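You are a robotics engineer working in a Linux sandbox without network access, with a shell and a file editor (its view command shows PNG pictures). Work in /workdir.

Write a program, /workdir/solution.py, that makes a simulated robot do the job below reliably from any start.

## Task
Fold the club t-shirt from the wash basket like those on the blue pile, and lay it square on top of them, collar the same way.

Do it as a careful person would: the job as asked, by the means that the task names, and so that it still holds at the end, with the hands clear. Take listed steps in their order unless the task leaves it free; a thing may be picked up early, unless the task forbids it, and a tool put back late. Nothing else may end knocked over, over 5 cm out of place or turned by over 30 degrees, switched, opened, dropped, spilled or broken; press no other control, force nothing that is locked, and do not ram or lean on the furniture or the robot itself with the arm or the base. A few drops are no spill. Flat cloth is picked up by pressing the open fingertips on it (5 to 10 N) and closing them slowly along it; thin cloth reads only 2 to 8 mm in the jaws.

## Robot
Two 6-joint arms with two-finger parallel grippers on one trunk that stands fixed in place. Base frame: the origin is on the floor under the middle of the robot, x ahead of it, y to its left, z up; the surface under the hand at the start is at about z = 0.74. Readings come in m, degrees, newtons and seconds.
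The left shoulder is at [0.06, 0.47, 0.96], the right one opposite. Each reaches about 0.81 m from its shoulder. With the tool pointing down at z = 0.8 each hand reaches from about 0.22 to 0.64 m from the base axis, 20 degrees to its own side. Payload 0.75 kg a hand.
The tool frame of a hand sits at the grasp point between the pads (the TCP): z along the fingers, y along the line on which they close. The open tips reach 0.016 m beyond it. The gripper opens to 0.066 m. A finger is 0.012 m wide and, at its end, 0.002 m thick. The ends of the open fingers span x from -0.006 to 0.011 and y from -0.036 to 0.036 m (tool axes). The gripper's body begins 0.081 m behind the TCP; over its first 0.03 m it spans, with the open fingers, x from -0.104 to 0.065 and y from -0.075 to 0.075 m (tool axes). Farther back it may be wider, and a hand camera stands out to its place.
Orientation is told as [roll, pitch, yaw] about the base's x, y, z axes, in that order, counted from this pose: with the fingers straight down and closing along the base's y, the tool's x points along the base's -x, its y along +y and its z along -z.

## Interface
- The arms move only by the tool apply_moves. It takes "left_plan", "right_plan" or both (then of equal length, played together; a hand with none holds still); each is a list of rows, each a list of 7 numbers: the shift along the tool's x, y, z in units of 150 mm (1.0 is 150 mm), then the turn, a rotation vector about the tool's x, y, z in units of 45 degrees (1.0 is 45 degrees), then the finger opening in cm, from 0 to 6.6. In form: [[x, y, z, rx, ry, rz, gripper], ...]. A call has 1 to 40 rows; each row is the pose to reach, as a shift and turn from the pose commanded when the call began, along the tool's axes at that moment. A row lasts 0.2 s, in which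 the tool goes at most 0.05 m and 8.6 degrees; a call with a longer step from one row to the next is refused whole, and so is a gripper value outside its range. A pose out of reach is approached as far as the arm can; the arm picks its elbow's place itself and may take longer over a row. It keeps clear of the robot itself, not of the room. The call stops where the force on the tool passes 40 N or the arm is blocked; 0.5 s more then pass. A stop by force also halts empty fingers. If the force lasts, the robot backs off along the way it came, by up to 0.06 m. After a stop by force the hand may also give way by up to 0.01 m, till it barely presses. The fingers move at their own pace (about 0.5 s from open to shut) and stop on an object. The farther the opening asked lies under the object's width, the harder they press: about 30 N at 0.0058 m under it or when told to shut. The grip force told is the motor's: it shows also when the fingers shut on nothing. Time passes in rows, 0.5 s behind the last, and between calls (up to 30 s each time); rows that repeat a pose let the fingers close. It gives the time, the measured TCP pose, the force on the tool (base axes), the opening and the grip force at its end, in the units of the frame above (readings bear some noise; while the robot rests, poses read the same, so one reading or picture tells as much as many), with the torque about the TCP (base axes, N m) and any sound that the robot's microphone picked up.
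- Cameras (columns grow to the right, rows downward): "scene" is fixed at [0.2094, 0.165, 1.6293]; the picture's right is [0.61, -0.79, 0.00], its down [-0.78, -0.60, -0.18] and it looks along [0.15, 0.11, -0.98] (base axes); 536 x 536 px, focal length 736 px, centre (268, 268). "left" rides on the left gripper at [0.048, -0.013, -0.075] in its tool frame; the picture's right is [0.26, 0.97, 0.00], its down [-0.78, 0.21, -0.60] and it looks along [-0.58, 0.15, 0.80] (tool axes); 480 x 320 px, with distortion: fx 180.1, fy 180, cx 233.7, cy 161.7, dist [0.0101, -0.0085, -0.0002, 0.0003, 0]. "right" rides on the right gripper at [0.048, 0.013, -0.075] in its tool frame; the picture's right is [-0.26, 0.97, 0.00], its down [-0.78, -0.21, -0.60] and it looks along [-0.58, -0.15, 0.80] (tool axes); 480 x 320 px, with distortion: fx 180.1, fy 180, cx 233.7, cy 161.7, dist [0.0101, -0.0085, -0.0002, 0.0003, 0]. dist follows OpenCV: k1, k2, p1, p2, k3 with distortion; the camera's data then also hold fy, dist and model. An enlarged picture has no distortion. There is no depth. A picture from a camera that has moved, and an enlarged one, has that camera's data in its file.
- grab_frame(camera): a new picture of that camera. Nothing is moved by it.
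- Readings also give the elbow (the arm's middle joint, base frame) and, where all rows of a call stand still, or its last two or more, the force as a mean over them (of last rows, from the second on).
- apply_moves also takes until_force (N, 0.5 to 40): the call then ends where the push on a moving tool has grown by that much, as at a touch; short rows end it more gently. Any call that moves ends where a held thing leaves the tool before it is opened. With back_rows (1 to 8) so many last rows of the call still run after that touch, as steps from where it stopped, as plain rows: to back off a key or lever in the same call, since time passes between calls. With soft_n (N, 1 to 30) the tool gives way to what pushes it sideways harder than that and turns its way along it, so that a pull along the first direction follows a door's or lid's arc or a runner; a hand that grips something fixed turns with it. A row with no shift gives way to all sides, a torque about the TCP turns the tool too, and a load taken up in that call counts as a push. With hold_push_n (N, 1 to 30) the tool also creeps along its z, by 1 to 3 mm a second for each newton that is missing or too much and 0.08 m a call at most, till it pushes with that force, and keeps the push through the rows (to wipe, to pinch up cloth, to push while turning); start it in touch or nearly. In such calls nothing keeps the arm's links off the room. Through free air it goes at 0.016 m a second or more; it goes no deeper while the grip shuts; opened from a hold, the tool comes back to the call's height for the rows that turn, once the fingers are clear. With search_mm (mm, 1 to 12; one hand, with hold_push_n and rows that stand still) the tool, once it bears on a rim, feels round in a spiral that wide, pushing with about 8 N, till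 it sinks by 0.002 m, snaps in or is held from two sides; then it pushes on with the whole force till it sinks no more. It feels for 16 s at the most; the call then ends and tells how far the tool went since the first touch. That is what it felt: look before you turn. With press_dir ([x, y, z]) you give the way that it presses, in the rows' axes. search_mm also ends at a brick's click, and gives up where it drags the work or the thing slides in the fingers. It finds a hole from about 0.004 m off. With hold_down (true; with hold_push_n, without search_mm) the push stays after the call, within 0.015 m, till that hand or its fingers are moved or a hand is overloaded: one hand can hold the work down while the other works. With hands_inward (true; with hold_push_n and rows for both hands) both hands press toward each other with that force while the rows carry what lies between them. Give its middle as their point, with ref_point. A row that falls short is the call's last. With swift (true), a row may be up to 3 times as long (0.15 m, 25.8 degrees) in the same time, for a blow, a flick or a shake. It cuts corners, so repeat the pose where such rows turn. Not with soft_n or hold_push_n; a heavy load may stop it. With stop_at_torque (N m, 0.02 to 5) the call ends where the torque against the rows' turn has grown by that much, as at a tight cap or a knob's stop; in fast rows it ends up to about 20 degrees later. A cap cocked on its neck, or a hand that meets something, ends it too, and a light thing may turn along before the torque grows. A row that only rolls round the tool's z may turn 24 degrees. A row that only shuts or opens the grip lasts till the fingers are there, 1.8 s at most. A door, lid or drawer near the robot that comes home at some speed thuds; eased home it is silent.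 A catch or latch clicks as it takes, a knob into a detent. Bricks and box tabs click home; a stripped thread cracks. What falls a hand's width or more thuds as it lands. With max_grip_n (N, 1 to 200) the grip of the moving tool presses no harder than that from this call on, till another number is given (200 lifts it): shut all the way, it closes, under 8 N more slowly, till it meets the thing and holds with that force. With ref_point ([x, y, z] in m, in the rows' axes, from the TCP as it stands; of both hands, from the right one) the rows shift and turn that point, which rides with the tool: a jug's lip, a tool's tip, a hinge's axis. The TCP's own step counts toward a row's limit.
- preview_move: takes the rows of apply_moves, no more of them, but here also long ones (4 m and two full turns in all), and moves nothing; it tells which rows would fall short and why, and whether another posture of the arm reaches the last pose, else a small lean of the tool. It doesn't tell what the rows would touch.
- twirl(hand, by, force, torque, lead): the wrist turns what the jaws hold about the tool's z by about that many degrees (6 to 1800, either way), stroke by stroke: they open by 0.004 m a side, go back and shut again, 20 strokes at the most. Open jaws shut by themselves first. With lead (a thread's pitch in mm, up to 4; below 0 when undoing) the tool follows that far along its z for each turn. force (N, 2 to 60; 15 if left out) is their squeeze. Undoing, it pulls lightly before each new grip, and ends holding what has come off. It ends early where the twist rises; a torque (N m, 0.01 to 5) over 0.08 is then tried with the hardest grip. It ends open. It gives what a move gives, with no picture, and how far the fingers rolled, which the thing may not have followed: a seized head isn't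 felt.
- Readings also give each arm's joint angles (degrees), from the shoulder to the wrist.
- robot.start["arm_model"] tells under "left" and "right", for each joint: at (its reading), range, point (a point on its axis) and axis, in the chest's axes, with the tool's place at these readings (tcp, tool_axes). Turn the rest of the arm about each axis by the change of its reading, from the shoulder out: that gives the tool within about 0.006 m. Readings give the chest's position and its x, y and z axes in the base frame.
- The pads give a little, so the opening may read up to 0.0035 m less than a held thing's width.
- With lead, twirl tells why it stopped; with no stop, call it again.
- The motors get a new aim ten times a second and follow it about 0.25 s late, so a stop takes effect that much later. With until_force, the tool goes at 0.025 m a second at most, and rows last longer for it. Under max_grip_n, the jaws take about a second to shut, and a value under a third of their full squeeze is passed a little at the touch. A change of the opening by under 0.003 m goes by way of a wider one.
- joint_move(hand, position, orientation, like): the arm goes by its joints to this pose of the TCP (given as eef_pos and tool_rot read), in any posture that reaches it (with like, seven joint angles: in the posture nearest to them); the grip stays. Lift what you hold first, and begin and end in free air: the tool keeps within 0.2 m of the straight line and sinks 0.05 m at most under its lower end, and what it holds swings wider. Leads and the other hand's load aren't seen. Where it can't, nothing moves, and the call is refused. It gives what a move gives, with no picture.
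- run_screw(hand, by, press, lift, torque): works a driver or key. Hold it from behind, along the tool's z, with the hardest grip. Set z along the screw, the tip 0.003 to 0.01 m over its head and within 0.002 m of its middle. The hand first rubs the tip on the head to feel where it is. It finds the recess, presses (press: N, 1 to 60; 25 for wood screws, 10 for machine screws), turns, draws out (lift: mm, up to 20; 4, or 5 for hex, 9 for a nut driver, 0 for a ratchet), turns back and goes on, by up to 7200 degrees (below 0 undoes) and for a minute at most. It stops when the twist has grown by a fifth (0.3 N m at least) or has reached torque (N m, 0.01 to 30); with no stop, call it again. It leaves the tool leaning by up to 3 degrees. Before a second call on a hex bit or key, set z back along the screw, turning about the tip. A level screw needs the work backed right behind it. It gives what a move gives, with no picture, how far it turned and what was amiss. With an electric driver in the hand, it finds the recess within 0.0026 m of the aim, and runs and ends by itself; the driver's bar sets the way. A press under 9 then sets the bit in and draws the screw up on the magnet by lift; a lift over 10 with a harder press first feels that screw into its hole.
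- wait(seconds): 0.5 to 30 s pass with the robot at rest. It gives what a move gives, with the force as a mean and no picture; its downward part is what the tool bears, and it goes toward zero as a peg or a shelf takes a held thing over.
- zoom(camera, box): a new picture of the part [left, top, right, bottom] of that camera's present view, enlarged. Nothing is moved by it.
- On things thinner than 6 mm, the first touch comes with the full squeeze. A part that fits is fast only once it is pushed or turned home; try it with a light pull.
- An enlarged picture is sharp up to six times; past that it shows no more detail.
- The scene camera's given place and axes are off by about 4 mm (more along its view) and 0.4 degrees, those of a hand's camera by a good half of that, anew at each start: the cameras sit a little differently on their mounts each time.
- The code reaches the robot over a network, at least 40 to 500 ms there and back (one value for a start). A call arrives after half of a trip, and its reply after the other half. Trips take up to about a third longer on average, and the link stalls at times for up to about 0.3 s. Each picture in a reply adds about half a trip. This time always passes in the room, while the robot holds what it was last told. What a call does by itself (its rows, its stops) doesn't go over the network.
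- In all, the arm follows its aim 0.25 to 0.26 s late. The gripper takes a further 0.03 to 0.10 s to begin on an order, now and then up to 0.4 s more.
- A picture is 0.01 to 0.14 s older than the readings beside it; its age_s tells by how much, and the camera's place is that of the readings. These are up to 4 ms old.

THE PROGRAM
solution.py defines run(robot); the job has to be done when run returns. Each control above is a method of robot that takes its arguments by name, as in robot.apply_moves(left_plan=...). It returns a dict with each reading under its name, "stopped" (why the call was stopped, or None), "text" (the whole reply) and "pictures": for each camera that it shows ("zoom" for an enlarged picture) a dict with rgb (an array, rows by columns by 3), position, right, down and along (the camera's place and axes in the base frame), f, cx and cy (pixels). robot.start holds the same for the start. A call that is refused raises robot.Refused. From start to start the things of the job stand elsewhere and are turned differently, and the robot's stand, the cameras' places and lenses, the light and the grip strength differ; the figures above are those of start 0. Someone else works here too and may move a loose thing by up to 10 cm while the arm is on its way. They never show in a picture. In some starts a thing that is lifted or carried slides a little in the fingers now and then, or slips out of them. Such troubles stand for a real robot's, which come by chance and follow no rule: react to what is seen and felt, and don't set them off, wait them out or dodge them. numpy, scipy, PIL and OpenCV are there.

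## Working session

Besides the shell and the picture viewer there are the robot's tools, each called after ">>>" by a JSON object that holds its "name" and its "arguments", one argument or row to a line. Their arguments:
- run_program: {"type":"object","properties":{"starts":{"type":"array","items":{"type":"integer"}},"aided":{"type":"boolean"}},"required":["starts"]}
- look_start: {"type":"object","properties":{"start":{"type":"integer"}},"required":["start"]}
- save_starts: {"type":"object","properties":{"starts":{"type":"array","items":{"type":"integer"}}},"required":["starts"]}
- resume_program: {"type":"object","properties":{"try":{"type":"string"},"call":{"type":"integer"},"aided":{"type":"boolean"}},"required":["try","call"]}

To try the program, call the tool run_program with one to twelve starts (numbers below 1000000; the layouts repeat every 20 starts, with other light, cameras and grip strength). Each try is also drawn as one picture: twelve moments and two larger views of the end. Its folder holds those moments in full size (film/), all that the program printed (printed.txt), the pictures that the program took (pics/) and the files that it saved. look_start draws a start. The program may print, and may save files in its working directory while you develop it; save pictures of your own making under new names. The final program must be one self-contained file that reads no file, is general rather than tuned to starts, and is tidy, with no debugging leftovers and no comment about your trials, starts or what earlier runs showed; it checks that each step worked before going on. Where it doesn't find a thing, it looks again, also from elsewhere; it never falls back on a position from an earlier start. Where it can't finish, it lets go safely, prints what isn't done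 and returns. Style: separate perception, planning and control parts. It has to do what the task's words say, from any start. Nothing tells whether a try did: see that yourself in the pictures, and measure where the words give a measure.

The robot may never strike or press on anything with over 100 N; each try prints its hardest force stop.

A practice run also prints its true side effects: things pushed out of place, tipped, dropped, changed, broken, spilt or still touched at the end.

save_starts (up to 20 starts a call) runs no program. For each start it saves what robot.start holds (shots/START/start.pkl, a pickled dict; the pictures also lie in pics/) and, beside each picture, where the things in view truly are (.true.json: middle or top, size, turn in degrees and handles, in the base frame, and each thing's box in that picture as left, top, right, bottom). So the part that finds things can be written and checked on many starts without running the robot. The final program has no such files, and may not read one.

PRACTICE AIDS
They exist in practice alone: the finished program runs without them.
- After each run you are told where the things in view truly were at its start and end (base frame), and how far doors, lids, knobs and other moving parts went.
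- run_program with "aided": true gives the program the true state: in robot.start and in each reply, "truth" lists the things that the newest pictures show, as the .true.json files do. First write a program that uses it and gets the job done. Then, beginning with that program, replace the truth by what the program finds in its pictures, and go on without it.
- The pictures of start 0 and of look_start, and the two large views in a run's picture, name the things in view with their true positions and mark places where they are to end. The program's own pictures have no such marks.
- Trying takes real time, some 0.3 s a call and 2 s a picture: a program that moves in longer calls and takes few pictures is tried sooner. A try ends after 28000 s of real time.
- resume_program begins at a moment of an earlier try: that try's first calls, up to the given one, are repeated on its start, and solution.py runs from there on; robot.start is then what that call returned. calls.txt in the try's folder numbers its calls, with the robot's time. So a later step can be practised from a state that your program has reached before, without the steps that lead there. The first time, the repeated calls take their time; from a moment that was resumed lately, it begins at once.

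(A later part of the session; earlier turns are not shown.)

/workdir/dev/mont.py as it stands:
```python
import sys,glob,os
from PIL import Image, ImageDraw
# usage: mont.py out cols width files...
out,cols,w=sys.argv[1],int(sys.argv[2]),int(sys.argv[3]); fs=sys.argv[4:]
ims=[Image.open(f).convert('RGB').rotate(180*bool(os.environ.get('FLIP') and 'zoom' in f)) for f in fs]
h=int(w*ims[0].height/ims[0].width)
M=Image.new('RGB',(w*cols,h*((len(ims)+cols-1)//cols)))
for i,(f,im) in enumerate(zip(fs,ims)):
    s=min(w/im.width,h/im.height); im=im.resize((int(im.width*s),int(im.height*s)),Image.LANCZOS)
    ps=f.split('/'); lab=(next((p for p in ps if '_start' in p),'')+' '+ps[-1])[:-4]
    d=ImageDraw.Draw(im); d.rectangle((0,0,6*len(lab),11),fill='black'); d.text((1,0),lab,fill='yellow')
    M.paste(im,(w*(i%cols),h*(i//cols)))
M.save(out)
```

View /workdir/runs/063_start223/film.png

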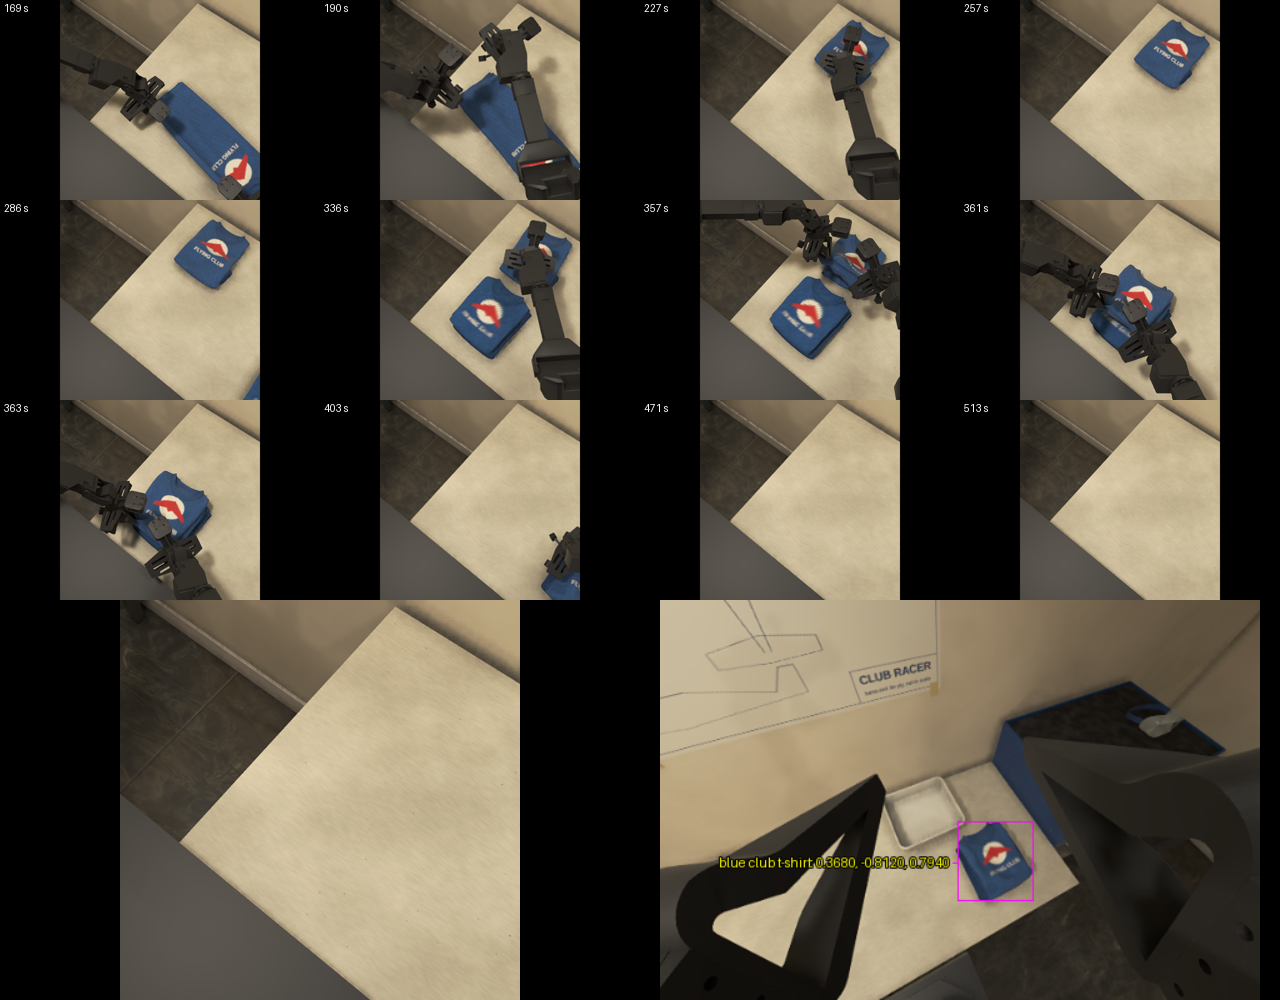

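```bash
cd /workdir && d=runs/063_start223; python3 dev/mont.py /tmp/m.png 4 400 $d/d007_packet.png $d/d008_packet.png $d/d019_pair.png $d/d021_pair.png $d/d022_close.png $d/d023_close.png $d/d024_top.png $d/d044_top.png $d/d027_pair.png $d/d028_close.png $d/d035_pair.png $d/d036_close.png; grep -n "zoom\|grab" $d/calls.txt | wc -l; ls $d/pics | grep -v json | tr '\n' ' '; sed -n '/STEP stack at 343/,/STEP inspect/p' $d/log.txt | grep -v -e TRUE -e '   W' | cut -c1-120
```

```text
112
131_right.png 132_zoom.png 136_left.png 137_right.png 148_right.png 149_zoom.png 152_left.png 153_right.png 164_right.png 165_zoom.png 177_right.png 178_zoom.png 181_right.png 182_zoom.png 185_right.png 186_zoom.png 190_right.png 204_right.png 205_zoom.png 208_right.png 222_right.png 223_zoom.png 226_right.png 240_right.png 241_zoom.png 245_right.png 258_right.png 259_zoom.png 261_right.png 262_zoom.png 263_zoom.png 278_right.png 279_zoom.png 280_zoom.png 294_right.png 295_zoom.png 296_zoom.png 299_left.png 300_right.png 306_right.png 307_scene.png 309_right.png 310_scene.png 312_right.png 313_scene.png 315_right.png 316_scene.png 318_right.png 319_scene.png 321_right.png 322_scene.png 328_right.png 331_right.png 332_zoom.png 334_right.png 335_zoom.png 338_right.png 352_right.png 353_zoom.png 356_right.png 370_right.png 371_zoom.png 374_right.png 388_right.png 389_zoom.png 392_right.png 404_right.png 405_zoom.png 408_right.png 421_right.png 422_zoom.png 425_right.png 435_right.png 436_zoom.png 440_right.png 450_right.png 451_zoom.png 454_right.png 464_right.png 465_zoom.png 469_right.png 479_right.png 480_zoom.png 483_right.png 485_right.png 486_zoom.png STEP stack at 343.3
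  345.8 r [ 0.109 -0.275  1.459] e[ 4  3 -5] F[ 1  0 -2] tilt 61 gap 66.0 q[ 73 -19  33   2 106 141] t7
register [ 3.  -0.6 -2.2] own [2.1 1.6 2.7] {'near': (98, -0.0, 0.001), 'left': (130, 0.0, 0.001), 'far': (114, -0.0, 0.
follow Place(xy=array([ 0.628, -0.057]), yaw=-0.004485825277214417) [-0.002  0.007] 2.2 0.84
follow Place(xy=array([ 0.359, -0.053]), yaw=-2.1164530211149213) [ 0.003 -0.001] 1.9 0.8
NOTE rel [269   6] 2.1
PILE seen [ 0.359 -0.053] -2.1 [0.349, -0.257, 0.771] -2 [0.349, -0.271, 0.75] -1
  351.0 l [0.534 0.009 0.882] e[ -1   7 -15] F[-3  3  0] tilt 30 gap 40.2 q[ 40  54  45  17  58 -36] t3
  351.0 r [ 0.534 -0.122  0.882] e[ -7  -4 -11] F[-2 -1 -1] tilt 28 gap 40.0 q[ 31  38  73  22  51 -51] t3
  352.0 l [0.534 0.009 0.812] e[ 0  5 -8] F[ 1 -1  0] tilt 30 gap 40.2 q[ 40  58  49  19  49 -40] t1
  352.0 r [ 0.534 -0.122  0.812] e[-1  0 -6] F[0 0 2] tilt 28 gap 40.0 q[ 31  45  74  26  43 -56] t1
shift left [-0.002 -0.006] 0.006
shift right [ 0.004 -0.002] 0.014
  353.3 l [ 0.532 -0.003  0.781] e[ -3   7 -13] F[-4  4  2] tilt 30 gap 40.2 q[ 41  63  46  19  48 -39] t6
  353.3 r [ 0.539 -0.125  0.779] e[-5 -2 -9] F[-2 -2  3] tilt 28 gap 40.0 q[ 30  49  74  28  40 -59] t6
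  354.2 l [ 0.535 -0.004  0.768] e[-1  3 -4] F[-4  3  6] tilt 30 gap 40.0 q[ 41  65  44  19  48 -39] t12
  354.2 r [ 0.543 -0.123  0.767] e[-2  1  0] F[-3 -2  8] tilt 28 gap 39.8 q[ 30  50  73  28  39 -60] t12
  355.2 l [ 0.535 -0.004  0.768] e[ 0  2 -4] F[0 1 4] tilt 30 gap 5.5 q[ 41  65  44  20  47 -39] t21
  355.2 r [ 0.543 -0.123  0.767] e[1 0 0] F[-1 -2  7] tilt 28 gap 2.0 q[ 30  50  73  29  39 -60] t21
  356.7 l [0.523 0.005 0.873] e[ -6   0 -27] F[ 4 -4 -1] tilt 30 gap 5.5 q[ 41  54  48  18  55 -39] t24
  356.7 r [ 0.524 -0.128  0.868] e[ -5   2 -21] F[ 2  3 -1] tilt 28 gap 2.0 q[ 31  38  78  24  45 -51] t24
  358.0 l [0.45  0.006 0.894] e[ -4   0 -23] F[ 3 -4 -2] tilt 30 gap 5.5 q[ 46  40  70  18  46 -36] t15
  358.0 r [ 0.45  -0.127  0.889] e[ -3   0 -17] F[2 4 0] tilt 28 gap 2.0 q[ 36  26  95  23  40 -48] t15
  359.3 l [0.38  0.008 0.892] e[ -3   1 -19] F[ 1 -4 -1] tilt 30 gap 5.5 q[ 52  31  86  16  38 -31] t25
  359.3 r [ 0.381 -0.125  0.886] e[ -1   0 -13] F[2 3 0] tilt 28 gap 2.0 q[ 42  18 108  23  32 -43] t25
  360.6 l [0.306 0.011 0.864] e[ -2   1 -15] F[ 2 -4 -1] tilt 30 gap 5.5 q[ 59  26 100  14  27 -24] t18
  360.6 r [ 0.307 -0.122  0.861] e[ -1  -1 -10] F[ 1  4 -1] tilt 28 gap 2.0 q[ 51  13 121  22  22 -36] t18
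  361.7 l [0.261 0.013 0.832] e[ 0  2 -8] F[ 1 -3 -1] tilt 30 gap 5.5 q[ 65  26 108  12  19 -18] t10
  361.7 r [ 0.262 -0.12   0.83 ] e[ 2  0 -1] F[-1  2  0] tilt 26 gap 2.0 q[ 57  13 127  18  16 -28] t10
  362.6 l [0.261 0.013 0.818] e[-1  0 -2] F[ 0 -3  1] tilt 30 gap 5.5 q[ 65  27 108  13  16 -19] t7
  362.6 r [ 0.262 -0.12   0.816] e[-2 -4 -4] F[-1  0  0] tilt 24 gap 2.0 q[ 58  16 126  15  16 -24] t7
  363.8 l [0.261 0.013 0.818] e[-1  1 -3] F[ 0 -3  1] tilt 30 gap 5.5 q[ 65  27 108  13  16 -19] t10
  363.8 r [ 0.262 -0.12   0.816] e[-2 -4 -5] F[0 1 1] tilt 24 gap 2.0 q[ 58  16 126  15  16 -24] t10
  364.5 l [0.261 0.013 0.817] e[-1  1 -2] F[-1 -2  2] tilt 30 gap 5.5 q[ 65  27 108  13  16 -19] t6
  364.5 r [ 0.262 -0.12   0.815] e[-2 -3 -4] F[0 1 0] tilt 24 gap 2.0 q[ 58  16 126  15  15 -24] t6
  366.3 l [0.249 0.023 0.937] e[ -5   4 -21] F[ 0  0 -1] tilt 30 gap 40.4 q[ 66  13 106   6  34 -11] t12
  366.3 r [ 0.25  -0.13   0.935] e[ -5  -4 -14] F[-1  0 -1] tilt 24 gap 39.9 q[ 59  -1 122   6  37 -13] t12
STEP inspect at 366.3
```

View /tmp/m.png

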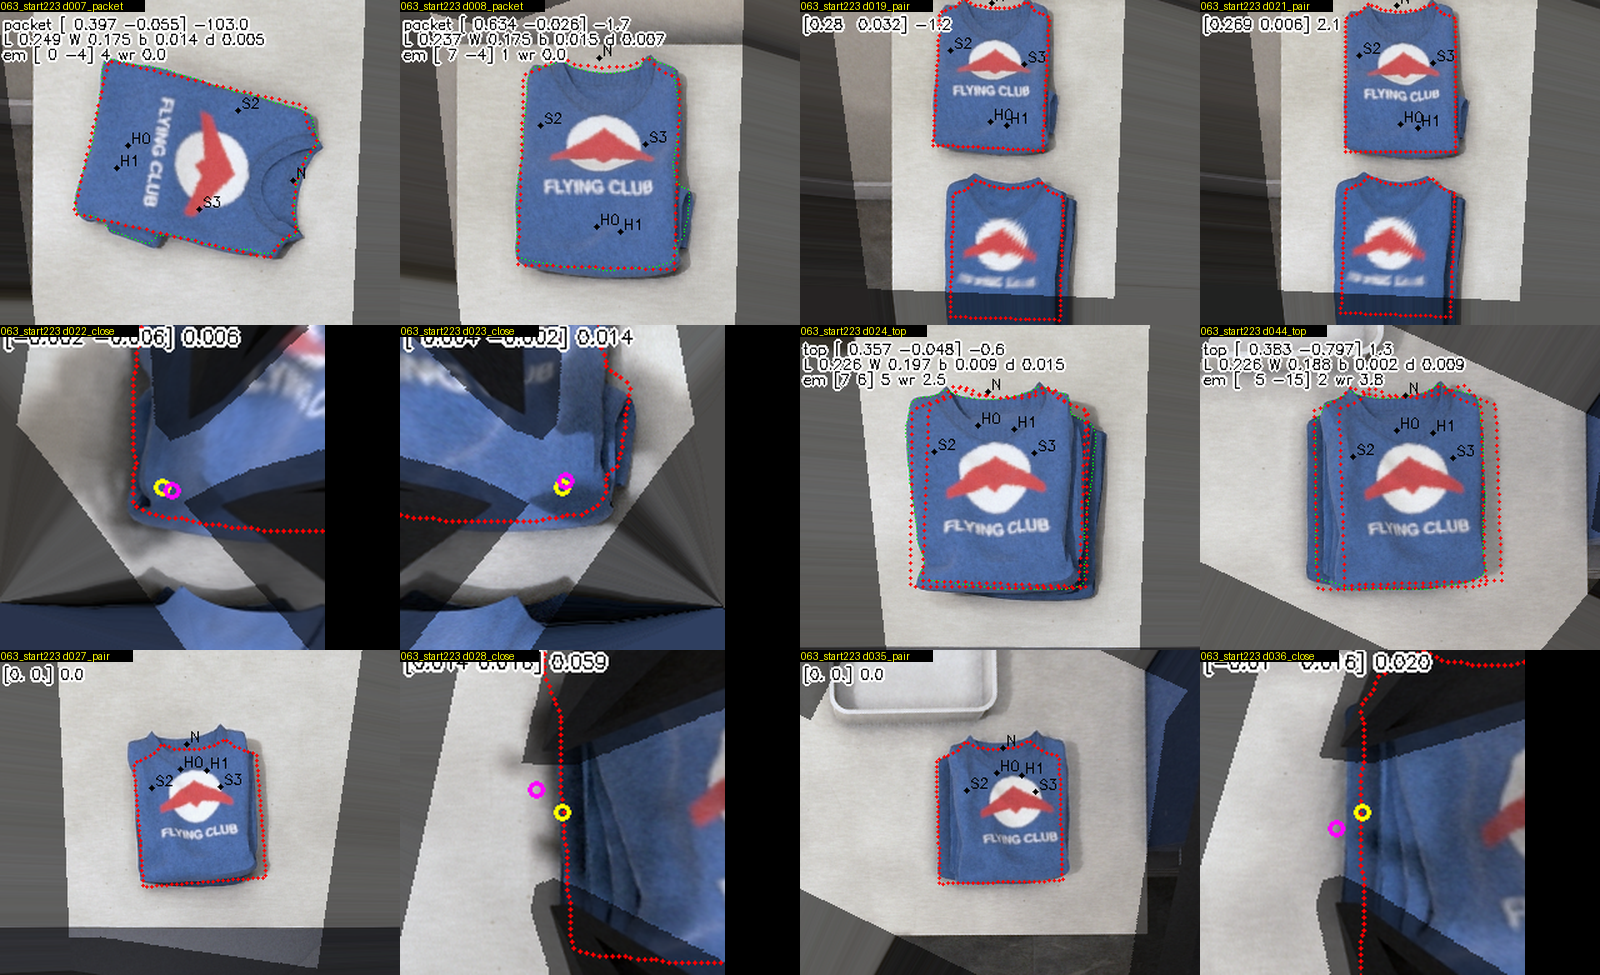

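```bash
cd /workdir && d=runs/063_start223; sed -n '/STEP fetch_pile/,/STEP stack/p;/STEP return_pile/,/STEP inspect/p' $d/log.txt | grep -v -e TRUE -e regis -e follow | cut -c1-110 | awk 'NR<40 || (NR>66 && NR<100)'; python3 dev/mont.py /tmp/m.png 4 480 $d/pics/{307_scene,310_scene,313_scene,316_scene,332_zoom,353_zoom,389_zoom,486_zoom}.png
```

```text
STEP fetch_pile at 234.0
  236.2 r [ 0.293 -0.584  1.466] e[ 1 -3 -3] F[ 0 -1  2] tilt 65 gap 66.0 q[-27 -14  32   1  97 163] t1
PILE seen [ 0.383 -0.827] 1.2 
  241.9 r [ 0.385 -0.949  0.905] e[ 0  3 -9] F[0 0 0] tilt 0 gap 66.0 q[ -56   55   33    0   93 -147] t3
  242.9 r [ 0.385 -0.949  0.835] e[ 0  4 -6] F[ 0 -1  1] tilt 0 gap 66.0 q[ -56   56   43    0   82 -147] t1
shift right [-0. -0.] 0.017
  244.3 r [ 0.385 -0.949  0.794] e[ 0  4 -7] F[ 1 -1  0] tilt 0 gap 66.0 q[ -56   59   45    0   76 -147] t3
  245.2 r [ 0.385 -0.949  0.771] e[ 0  4 -7] F[ 0 -1  0] tilt 0 gap 66.0 q[ -56   61   46    0   74 -147] t1
  245.9 r [ 0.385 -0.927  0.771] e[ -8   0 -16] F[ 3 -5  2] tilt 0 gap 66.0 q[ -55   57   56    0   68 -146] t
  246.9 r [ 0.397 -0.886  0.78 ] e[ -5   4 -19] F[ 3 -3 -1] tilt 0 gap 66.0 q[ -51   51   67    0   64 -151] t
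  247.8 r [ 0.393 -0.848  0.783] e[ -5   3 -16] F[ 1 -3 -1] tilt 0 gap 66.0 q[ -49   45   78    0   59 -151] t
  248.8 r [ 0.385 -0.81   0.78 ] e[ -5   1 -14] F[ 1 -3  1] tilt 0 gap 66.0 q[ -47   40   89    0   53 -149] t
  249.8 r [ 0.376 -0.772  0.778] e[ -4  -1 -11] F[ 3 -2  0] tilt 0 gap 66.0 q[ -44   35   98    0   48 -146] t
  250.7 r [ 0.355 -0.735  0.775] e[-4 -1 -9] F[ 1 -2 -1] tilt 0 gap 66.0 q[ -42   30  109    0   43 -136] t2
  251.4 r [ 0.356 -0.755  0.773] e[-5  6 -6] F[-1  1  1] tilt 0 gap 66.0 q[ -44   31  106    0   44 -137] t1
  252.8 r [ 0.356 -0.755  0.913] e[ -3   4 -17] F[-1  0  0] tilt 0 gap 66.0 q[ -44   17   99    0   66 -137] t
  256.8 r [ 0.317 -0.505  1.466] e[ 6 -4 -7] F[ 0  0 -2] tilt 65 gap 66.0 q[ -9 -14  34   1  96 162] t5
PILE seen [ 0.347 -0.632] 8.4 [0.383, -0.838, 0.771] 1 [0.381, -0.835, 0.75] -1
NOTE push err [-2  4] 4.8
  262.1 r [ 0.365 -0.753  0.905] e[ 1  2 -3] F[ 0 -1  0] tilt 0 gap 66.0 q[ -43   17   98    0   65 -137] t5
  263.1 r [ 0.365 -0.753  0.835] e[ 0  3 -2] F[0 0 0] tilt 0 gap 66.0 q[ -43   24  103    0   54 -138] t1
shift right [-0.018 -0.014] 0.039
  264.8 r [ 0.347 -0.767  0.79 ] e[ 0  2 -2] F[ 0 -1  0] tilt 0 gap 66.0 q[ -46   29  105    0   47 -141] t2
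  265.5 r [ 0.347 -0.767  0.766] e[ 1  2 -2] F[ 0 -1  1] tilt 0 gap 66.0 q[ -46   32  105    0   43 -141] t1
  266.3 r [ 0.343 -0.745  0.766] e[ -4   1 -10] F[ 2 -1 -1] tilt 0 gap 66.0 q[ -44   31  110    0   41 -139] t
  267.2 r [ 0.325 -0.707  0.774] e[-4 -1 -9] F[ 2 -2  0] tilt 0 gap 66.0 q[ -42   25  119    0   37 -129] t2
  268.2 r [ 0.325 -0.668  0.773] e[-4 -1 -7] F[ 1 -2  0] tilt 0 gap 66.0 q[ -37   22  125    0   34 -123] t2
  269.1 r [ 0.326 -0.63   0.771] e[-2 -2 -5] F[ 2 -2  0] tilt 0 gap 66.0 q[ -31   20  129    0   32 -117] t2
  270.2 r [ 0.326 -0.591  0.769] e[-2 -5 -3] F[ 1 -3  2] tilt 0 gap 66.0 q[ -25   18  133    0   30 -110] t2
  271.1 r [ 0.329 -0.552  0.767] e[-1 -5 -2] F[ 2 -2  2] tilt 0 gap 66.0 q[ -18   17  136    0   28 -104] t2
  271.9 r [ 0.329 -0.572  0.766] e[-5  3 -2] F[-2  0  0] tilt 0 gap 66.0 q[ -21   17  135    0   28 -107] t1
  273.2 r [ 0.329 -0.572  0.906] e[ -6   2 -11] F[ 0  1 -1] tilt 0 gap 66.0 q[ -21   -4  128    0   57 -107] t
  276.8 r [ 0.308 -0.394  1.466] e[ 6  0 -6] F[ 0  0 -2] tilt 65 gap 66.0 q[ 16 -14  33   0  97 162] t3
PILE seen [ 0.36  -0.452] -1.3 [0.344, -0.638, 0.771] 8 [0.349, -0.645, 0.75] 6
NOTE push err [ 13 -14] -1.3
  282.0 r [ 0.357 -0.574  0.905] e[ 0  2 -3] F[0 0 1] tilt 0 gap 66.0 q[ -19    0  122    0   58 -105] t4
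  283.0 r [ 0.357 -0.574  0.835] e[-1  1 -1] F[1 0 0] tilt 0 gap 66.0 q[ -19    9  127    0   45 -106] t1
shift right [-0.01 -0.01] 0.036
  284.4 r [ 0.347 -0.584  0.789] e[ 1  2 -1] F[1 0 0] tilt 0 gap 66.0 q[ -21   16  129    0   35 -108] t2
NOTE push err [ 9 -1] -1.8
STEP stack at 313.8
STEP return_pile at 372.1
PILE seen [ 0.359 -0.049] -1.8 [0.361, -0.048, 0.771] -3 [0.361, -0.065, 0.75] -2
  377.3 r [0.363 0.084 0.93 ] e[ -6  -2 -16] F[-1 -4 -1] tilt 16 gap 65.9 q[ 61  54  32   2  80 152] t2
  378.4 r [0.363 0.084 0.86 ] e[ -2  -2 -11] F[-2 -3  0] tilt 15 gap 65.9 q[ 60  57  38   3  71 151] t1
shift right [-0.004 -0.012] 0.017
  379.8 r [0.359 0.072 0.803] e[-4 -1 -7] F[0 1 0] tilt 15 gap 65.9 q[ 60  56  50   4  60 150] t1
  380.8 r [0.359 0.072 0.774] e[-3 -1 -7] F[0 1 1] tilt 15 gap 65.9 q[ 60  59  51   4  57 150] t3
  381.5 r [0.358 0.05  0.774] e[ -4  -1 -13] F[1 2 2] tilt 9 gap 65.8 q[ 60  59  52   0  62 151] t5
  382.5 r [0.35  0.011 0.777] e[ -6  -1 -18] F[2 5 1] tilt 0 gap 65.9 q[ 59  57  55   0  69 146] t7
  383.4 r [ 0.352 -0.028  0.782] e[ -6  -2 -18] F[2 3 0] tilt 0 gap 65.9 q[ 57  50  69   0  63 144] t8
  384.4 r [ 0.354 -0.067  0.782] e[ -6   0 -15] F[ 2  4 -1] tilt 0 gap 65.9 q[ 54  44  80   0  58 141] t9
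  385.3 r [ 0.355 -0.106  0.779] e[ -5   0 -12] F[2 3 0] tilt 0 gap 65.9 q[ 51  39  89   0  53 138] t9
  386.3 r [ 0.359 -0.145  0.776] e[-5  3 -9] F[1 2 2] tilt 0 gap 65.9 q[ 48  36  97   0  48 136] t9
  387.0 r [ 0.358 -0.125  0.773] e[-3 -7 -7] F[-1 -2  1] tilt 0 gap 65.9 q[ 49  37  94   0  50 137] t4
  388.4 r [ 0.358 -0.125  0.913] e[ -2  -5 -18] F[ 1  0 -1] tilt 0 gap 65.9 q[ 49  25  87   0  70 137] t3
  390.3 r [ 0.109 -0.275  1.459] e[ 5  6 -5] F[-1 -1 -2] tilt 61 gap 65.9 q[ 69 -19  33   7 106 140] t2
PILE seen [ 0.366 -0.24 ] 4.6 [0.361, -0.048, 0.771] -3 [0.361, -0.065, 0.75] -2
NOTE push err [0 3] 2.9
  393.9 r [ 0.356 -0.108  0.927] e[-3  1 -4] F[0 0 0] tilt 0 gap 65.9 q[ 51  25  81   0  74 138] t1
  394.9 r [ 0.356 -0.108  0.857] e[-1 -1 -3] F[0 1 0] tilt 0 gap 65.9 q[ 51  30  88   0  63 138] t1
shift right [0.014 0.016] 0.059
  396.7 r [ 0.37  -0.092  0.791] e[-1 -1 -4] F[1 0 0] tilt 0 gap 65.9 q[ 51  40  83   0  57 138] t2
  397.5 r [ 0.37  -0.092  0.768] e[-2 -1 -4] F[0 1 1] tilt 0 gap 65.9 q[ 51  42  84   0  54 138] t1
  398.2 r [ 0.371 -0.114  0.768] e[ -6   4 -10] F[2 4 1] tilt 0 gap 65.8 q[ 50  41  88   0  52 136] t1
  399.2 r [ 0.379 -0.152  0.774] e[ -5   0 -14] F[ 2  2 -1] tilt 0 gap 65.9 q[ 45  38  95   0  49 135] t5
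  400.1 r [ 0.38  -0.192  0.778] e[ -5   1 -12] F[2 4 1] tilt 0 gap 65.9 q[ 41  33 102   0  46 131] t9
  401.1 r [ 0.381 -0.231  0.776] e[-4  3 -8] F[1 3 1] tilt 0 gap 65.9 q[ 37  30 108   1  43 127] t9
  402.0 r [ 0.383 -0.27   0.772] e[-3  6 -5] F[2 3 4] tilt 0 gap 65.9 q[ 33  28 113   0  40 122] t8
  403.0 r [ 0.384 -0.309  0.769] e[-2  9 -2] F[0 4 6] tilt 0 gap 65.9 q[ 28  25 117   1  37 117] t8
  403.7 r [ 0.384 -0.289  0.766] e[-4 -5 -5] F[-2 -1  1] tilt 0 gap 65.9 q[ 29  27 116   0  38 119] t4
  405.1 r [ 0.384 -0.289  0.906] e[ -5  -5 -14] F[ 0 -1 -1] tilt 0 gap 65.9 q[ 29  10 110   0  62 119] t3
```

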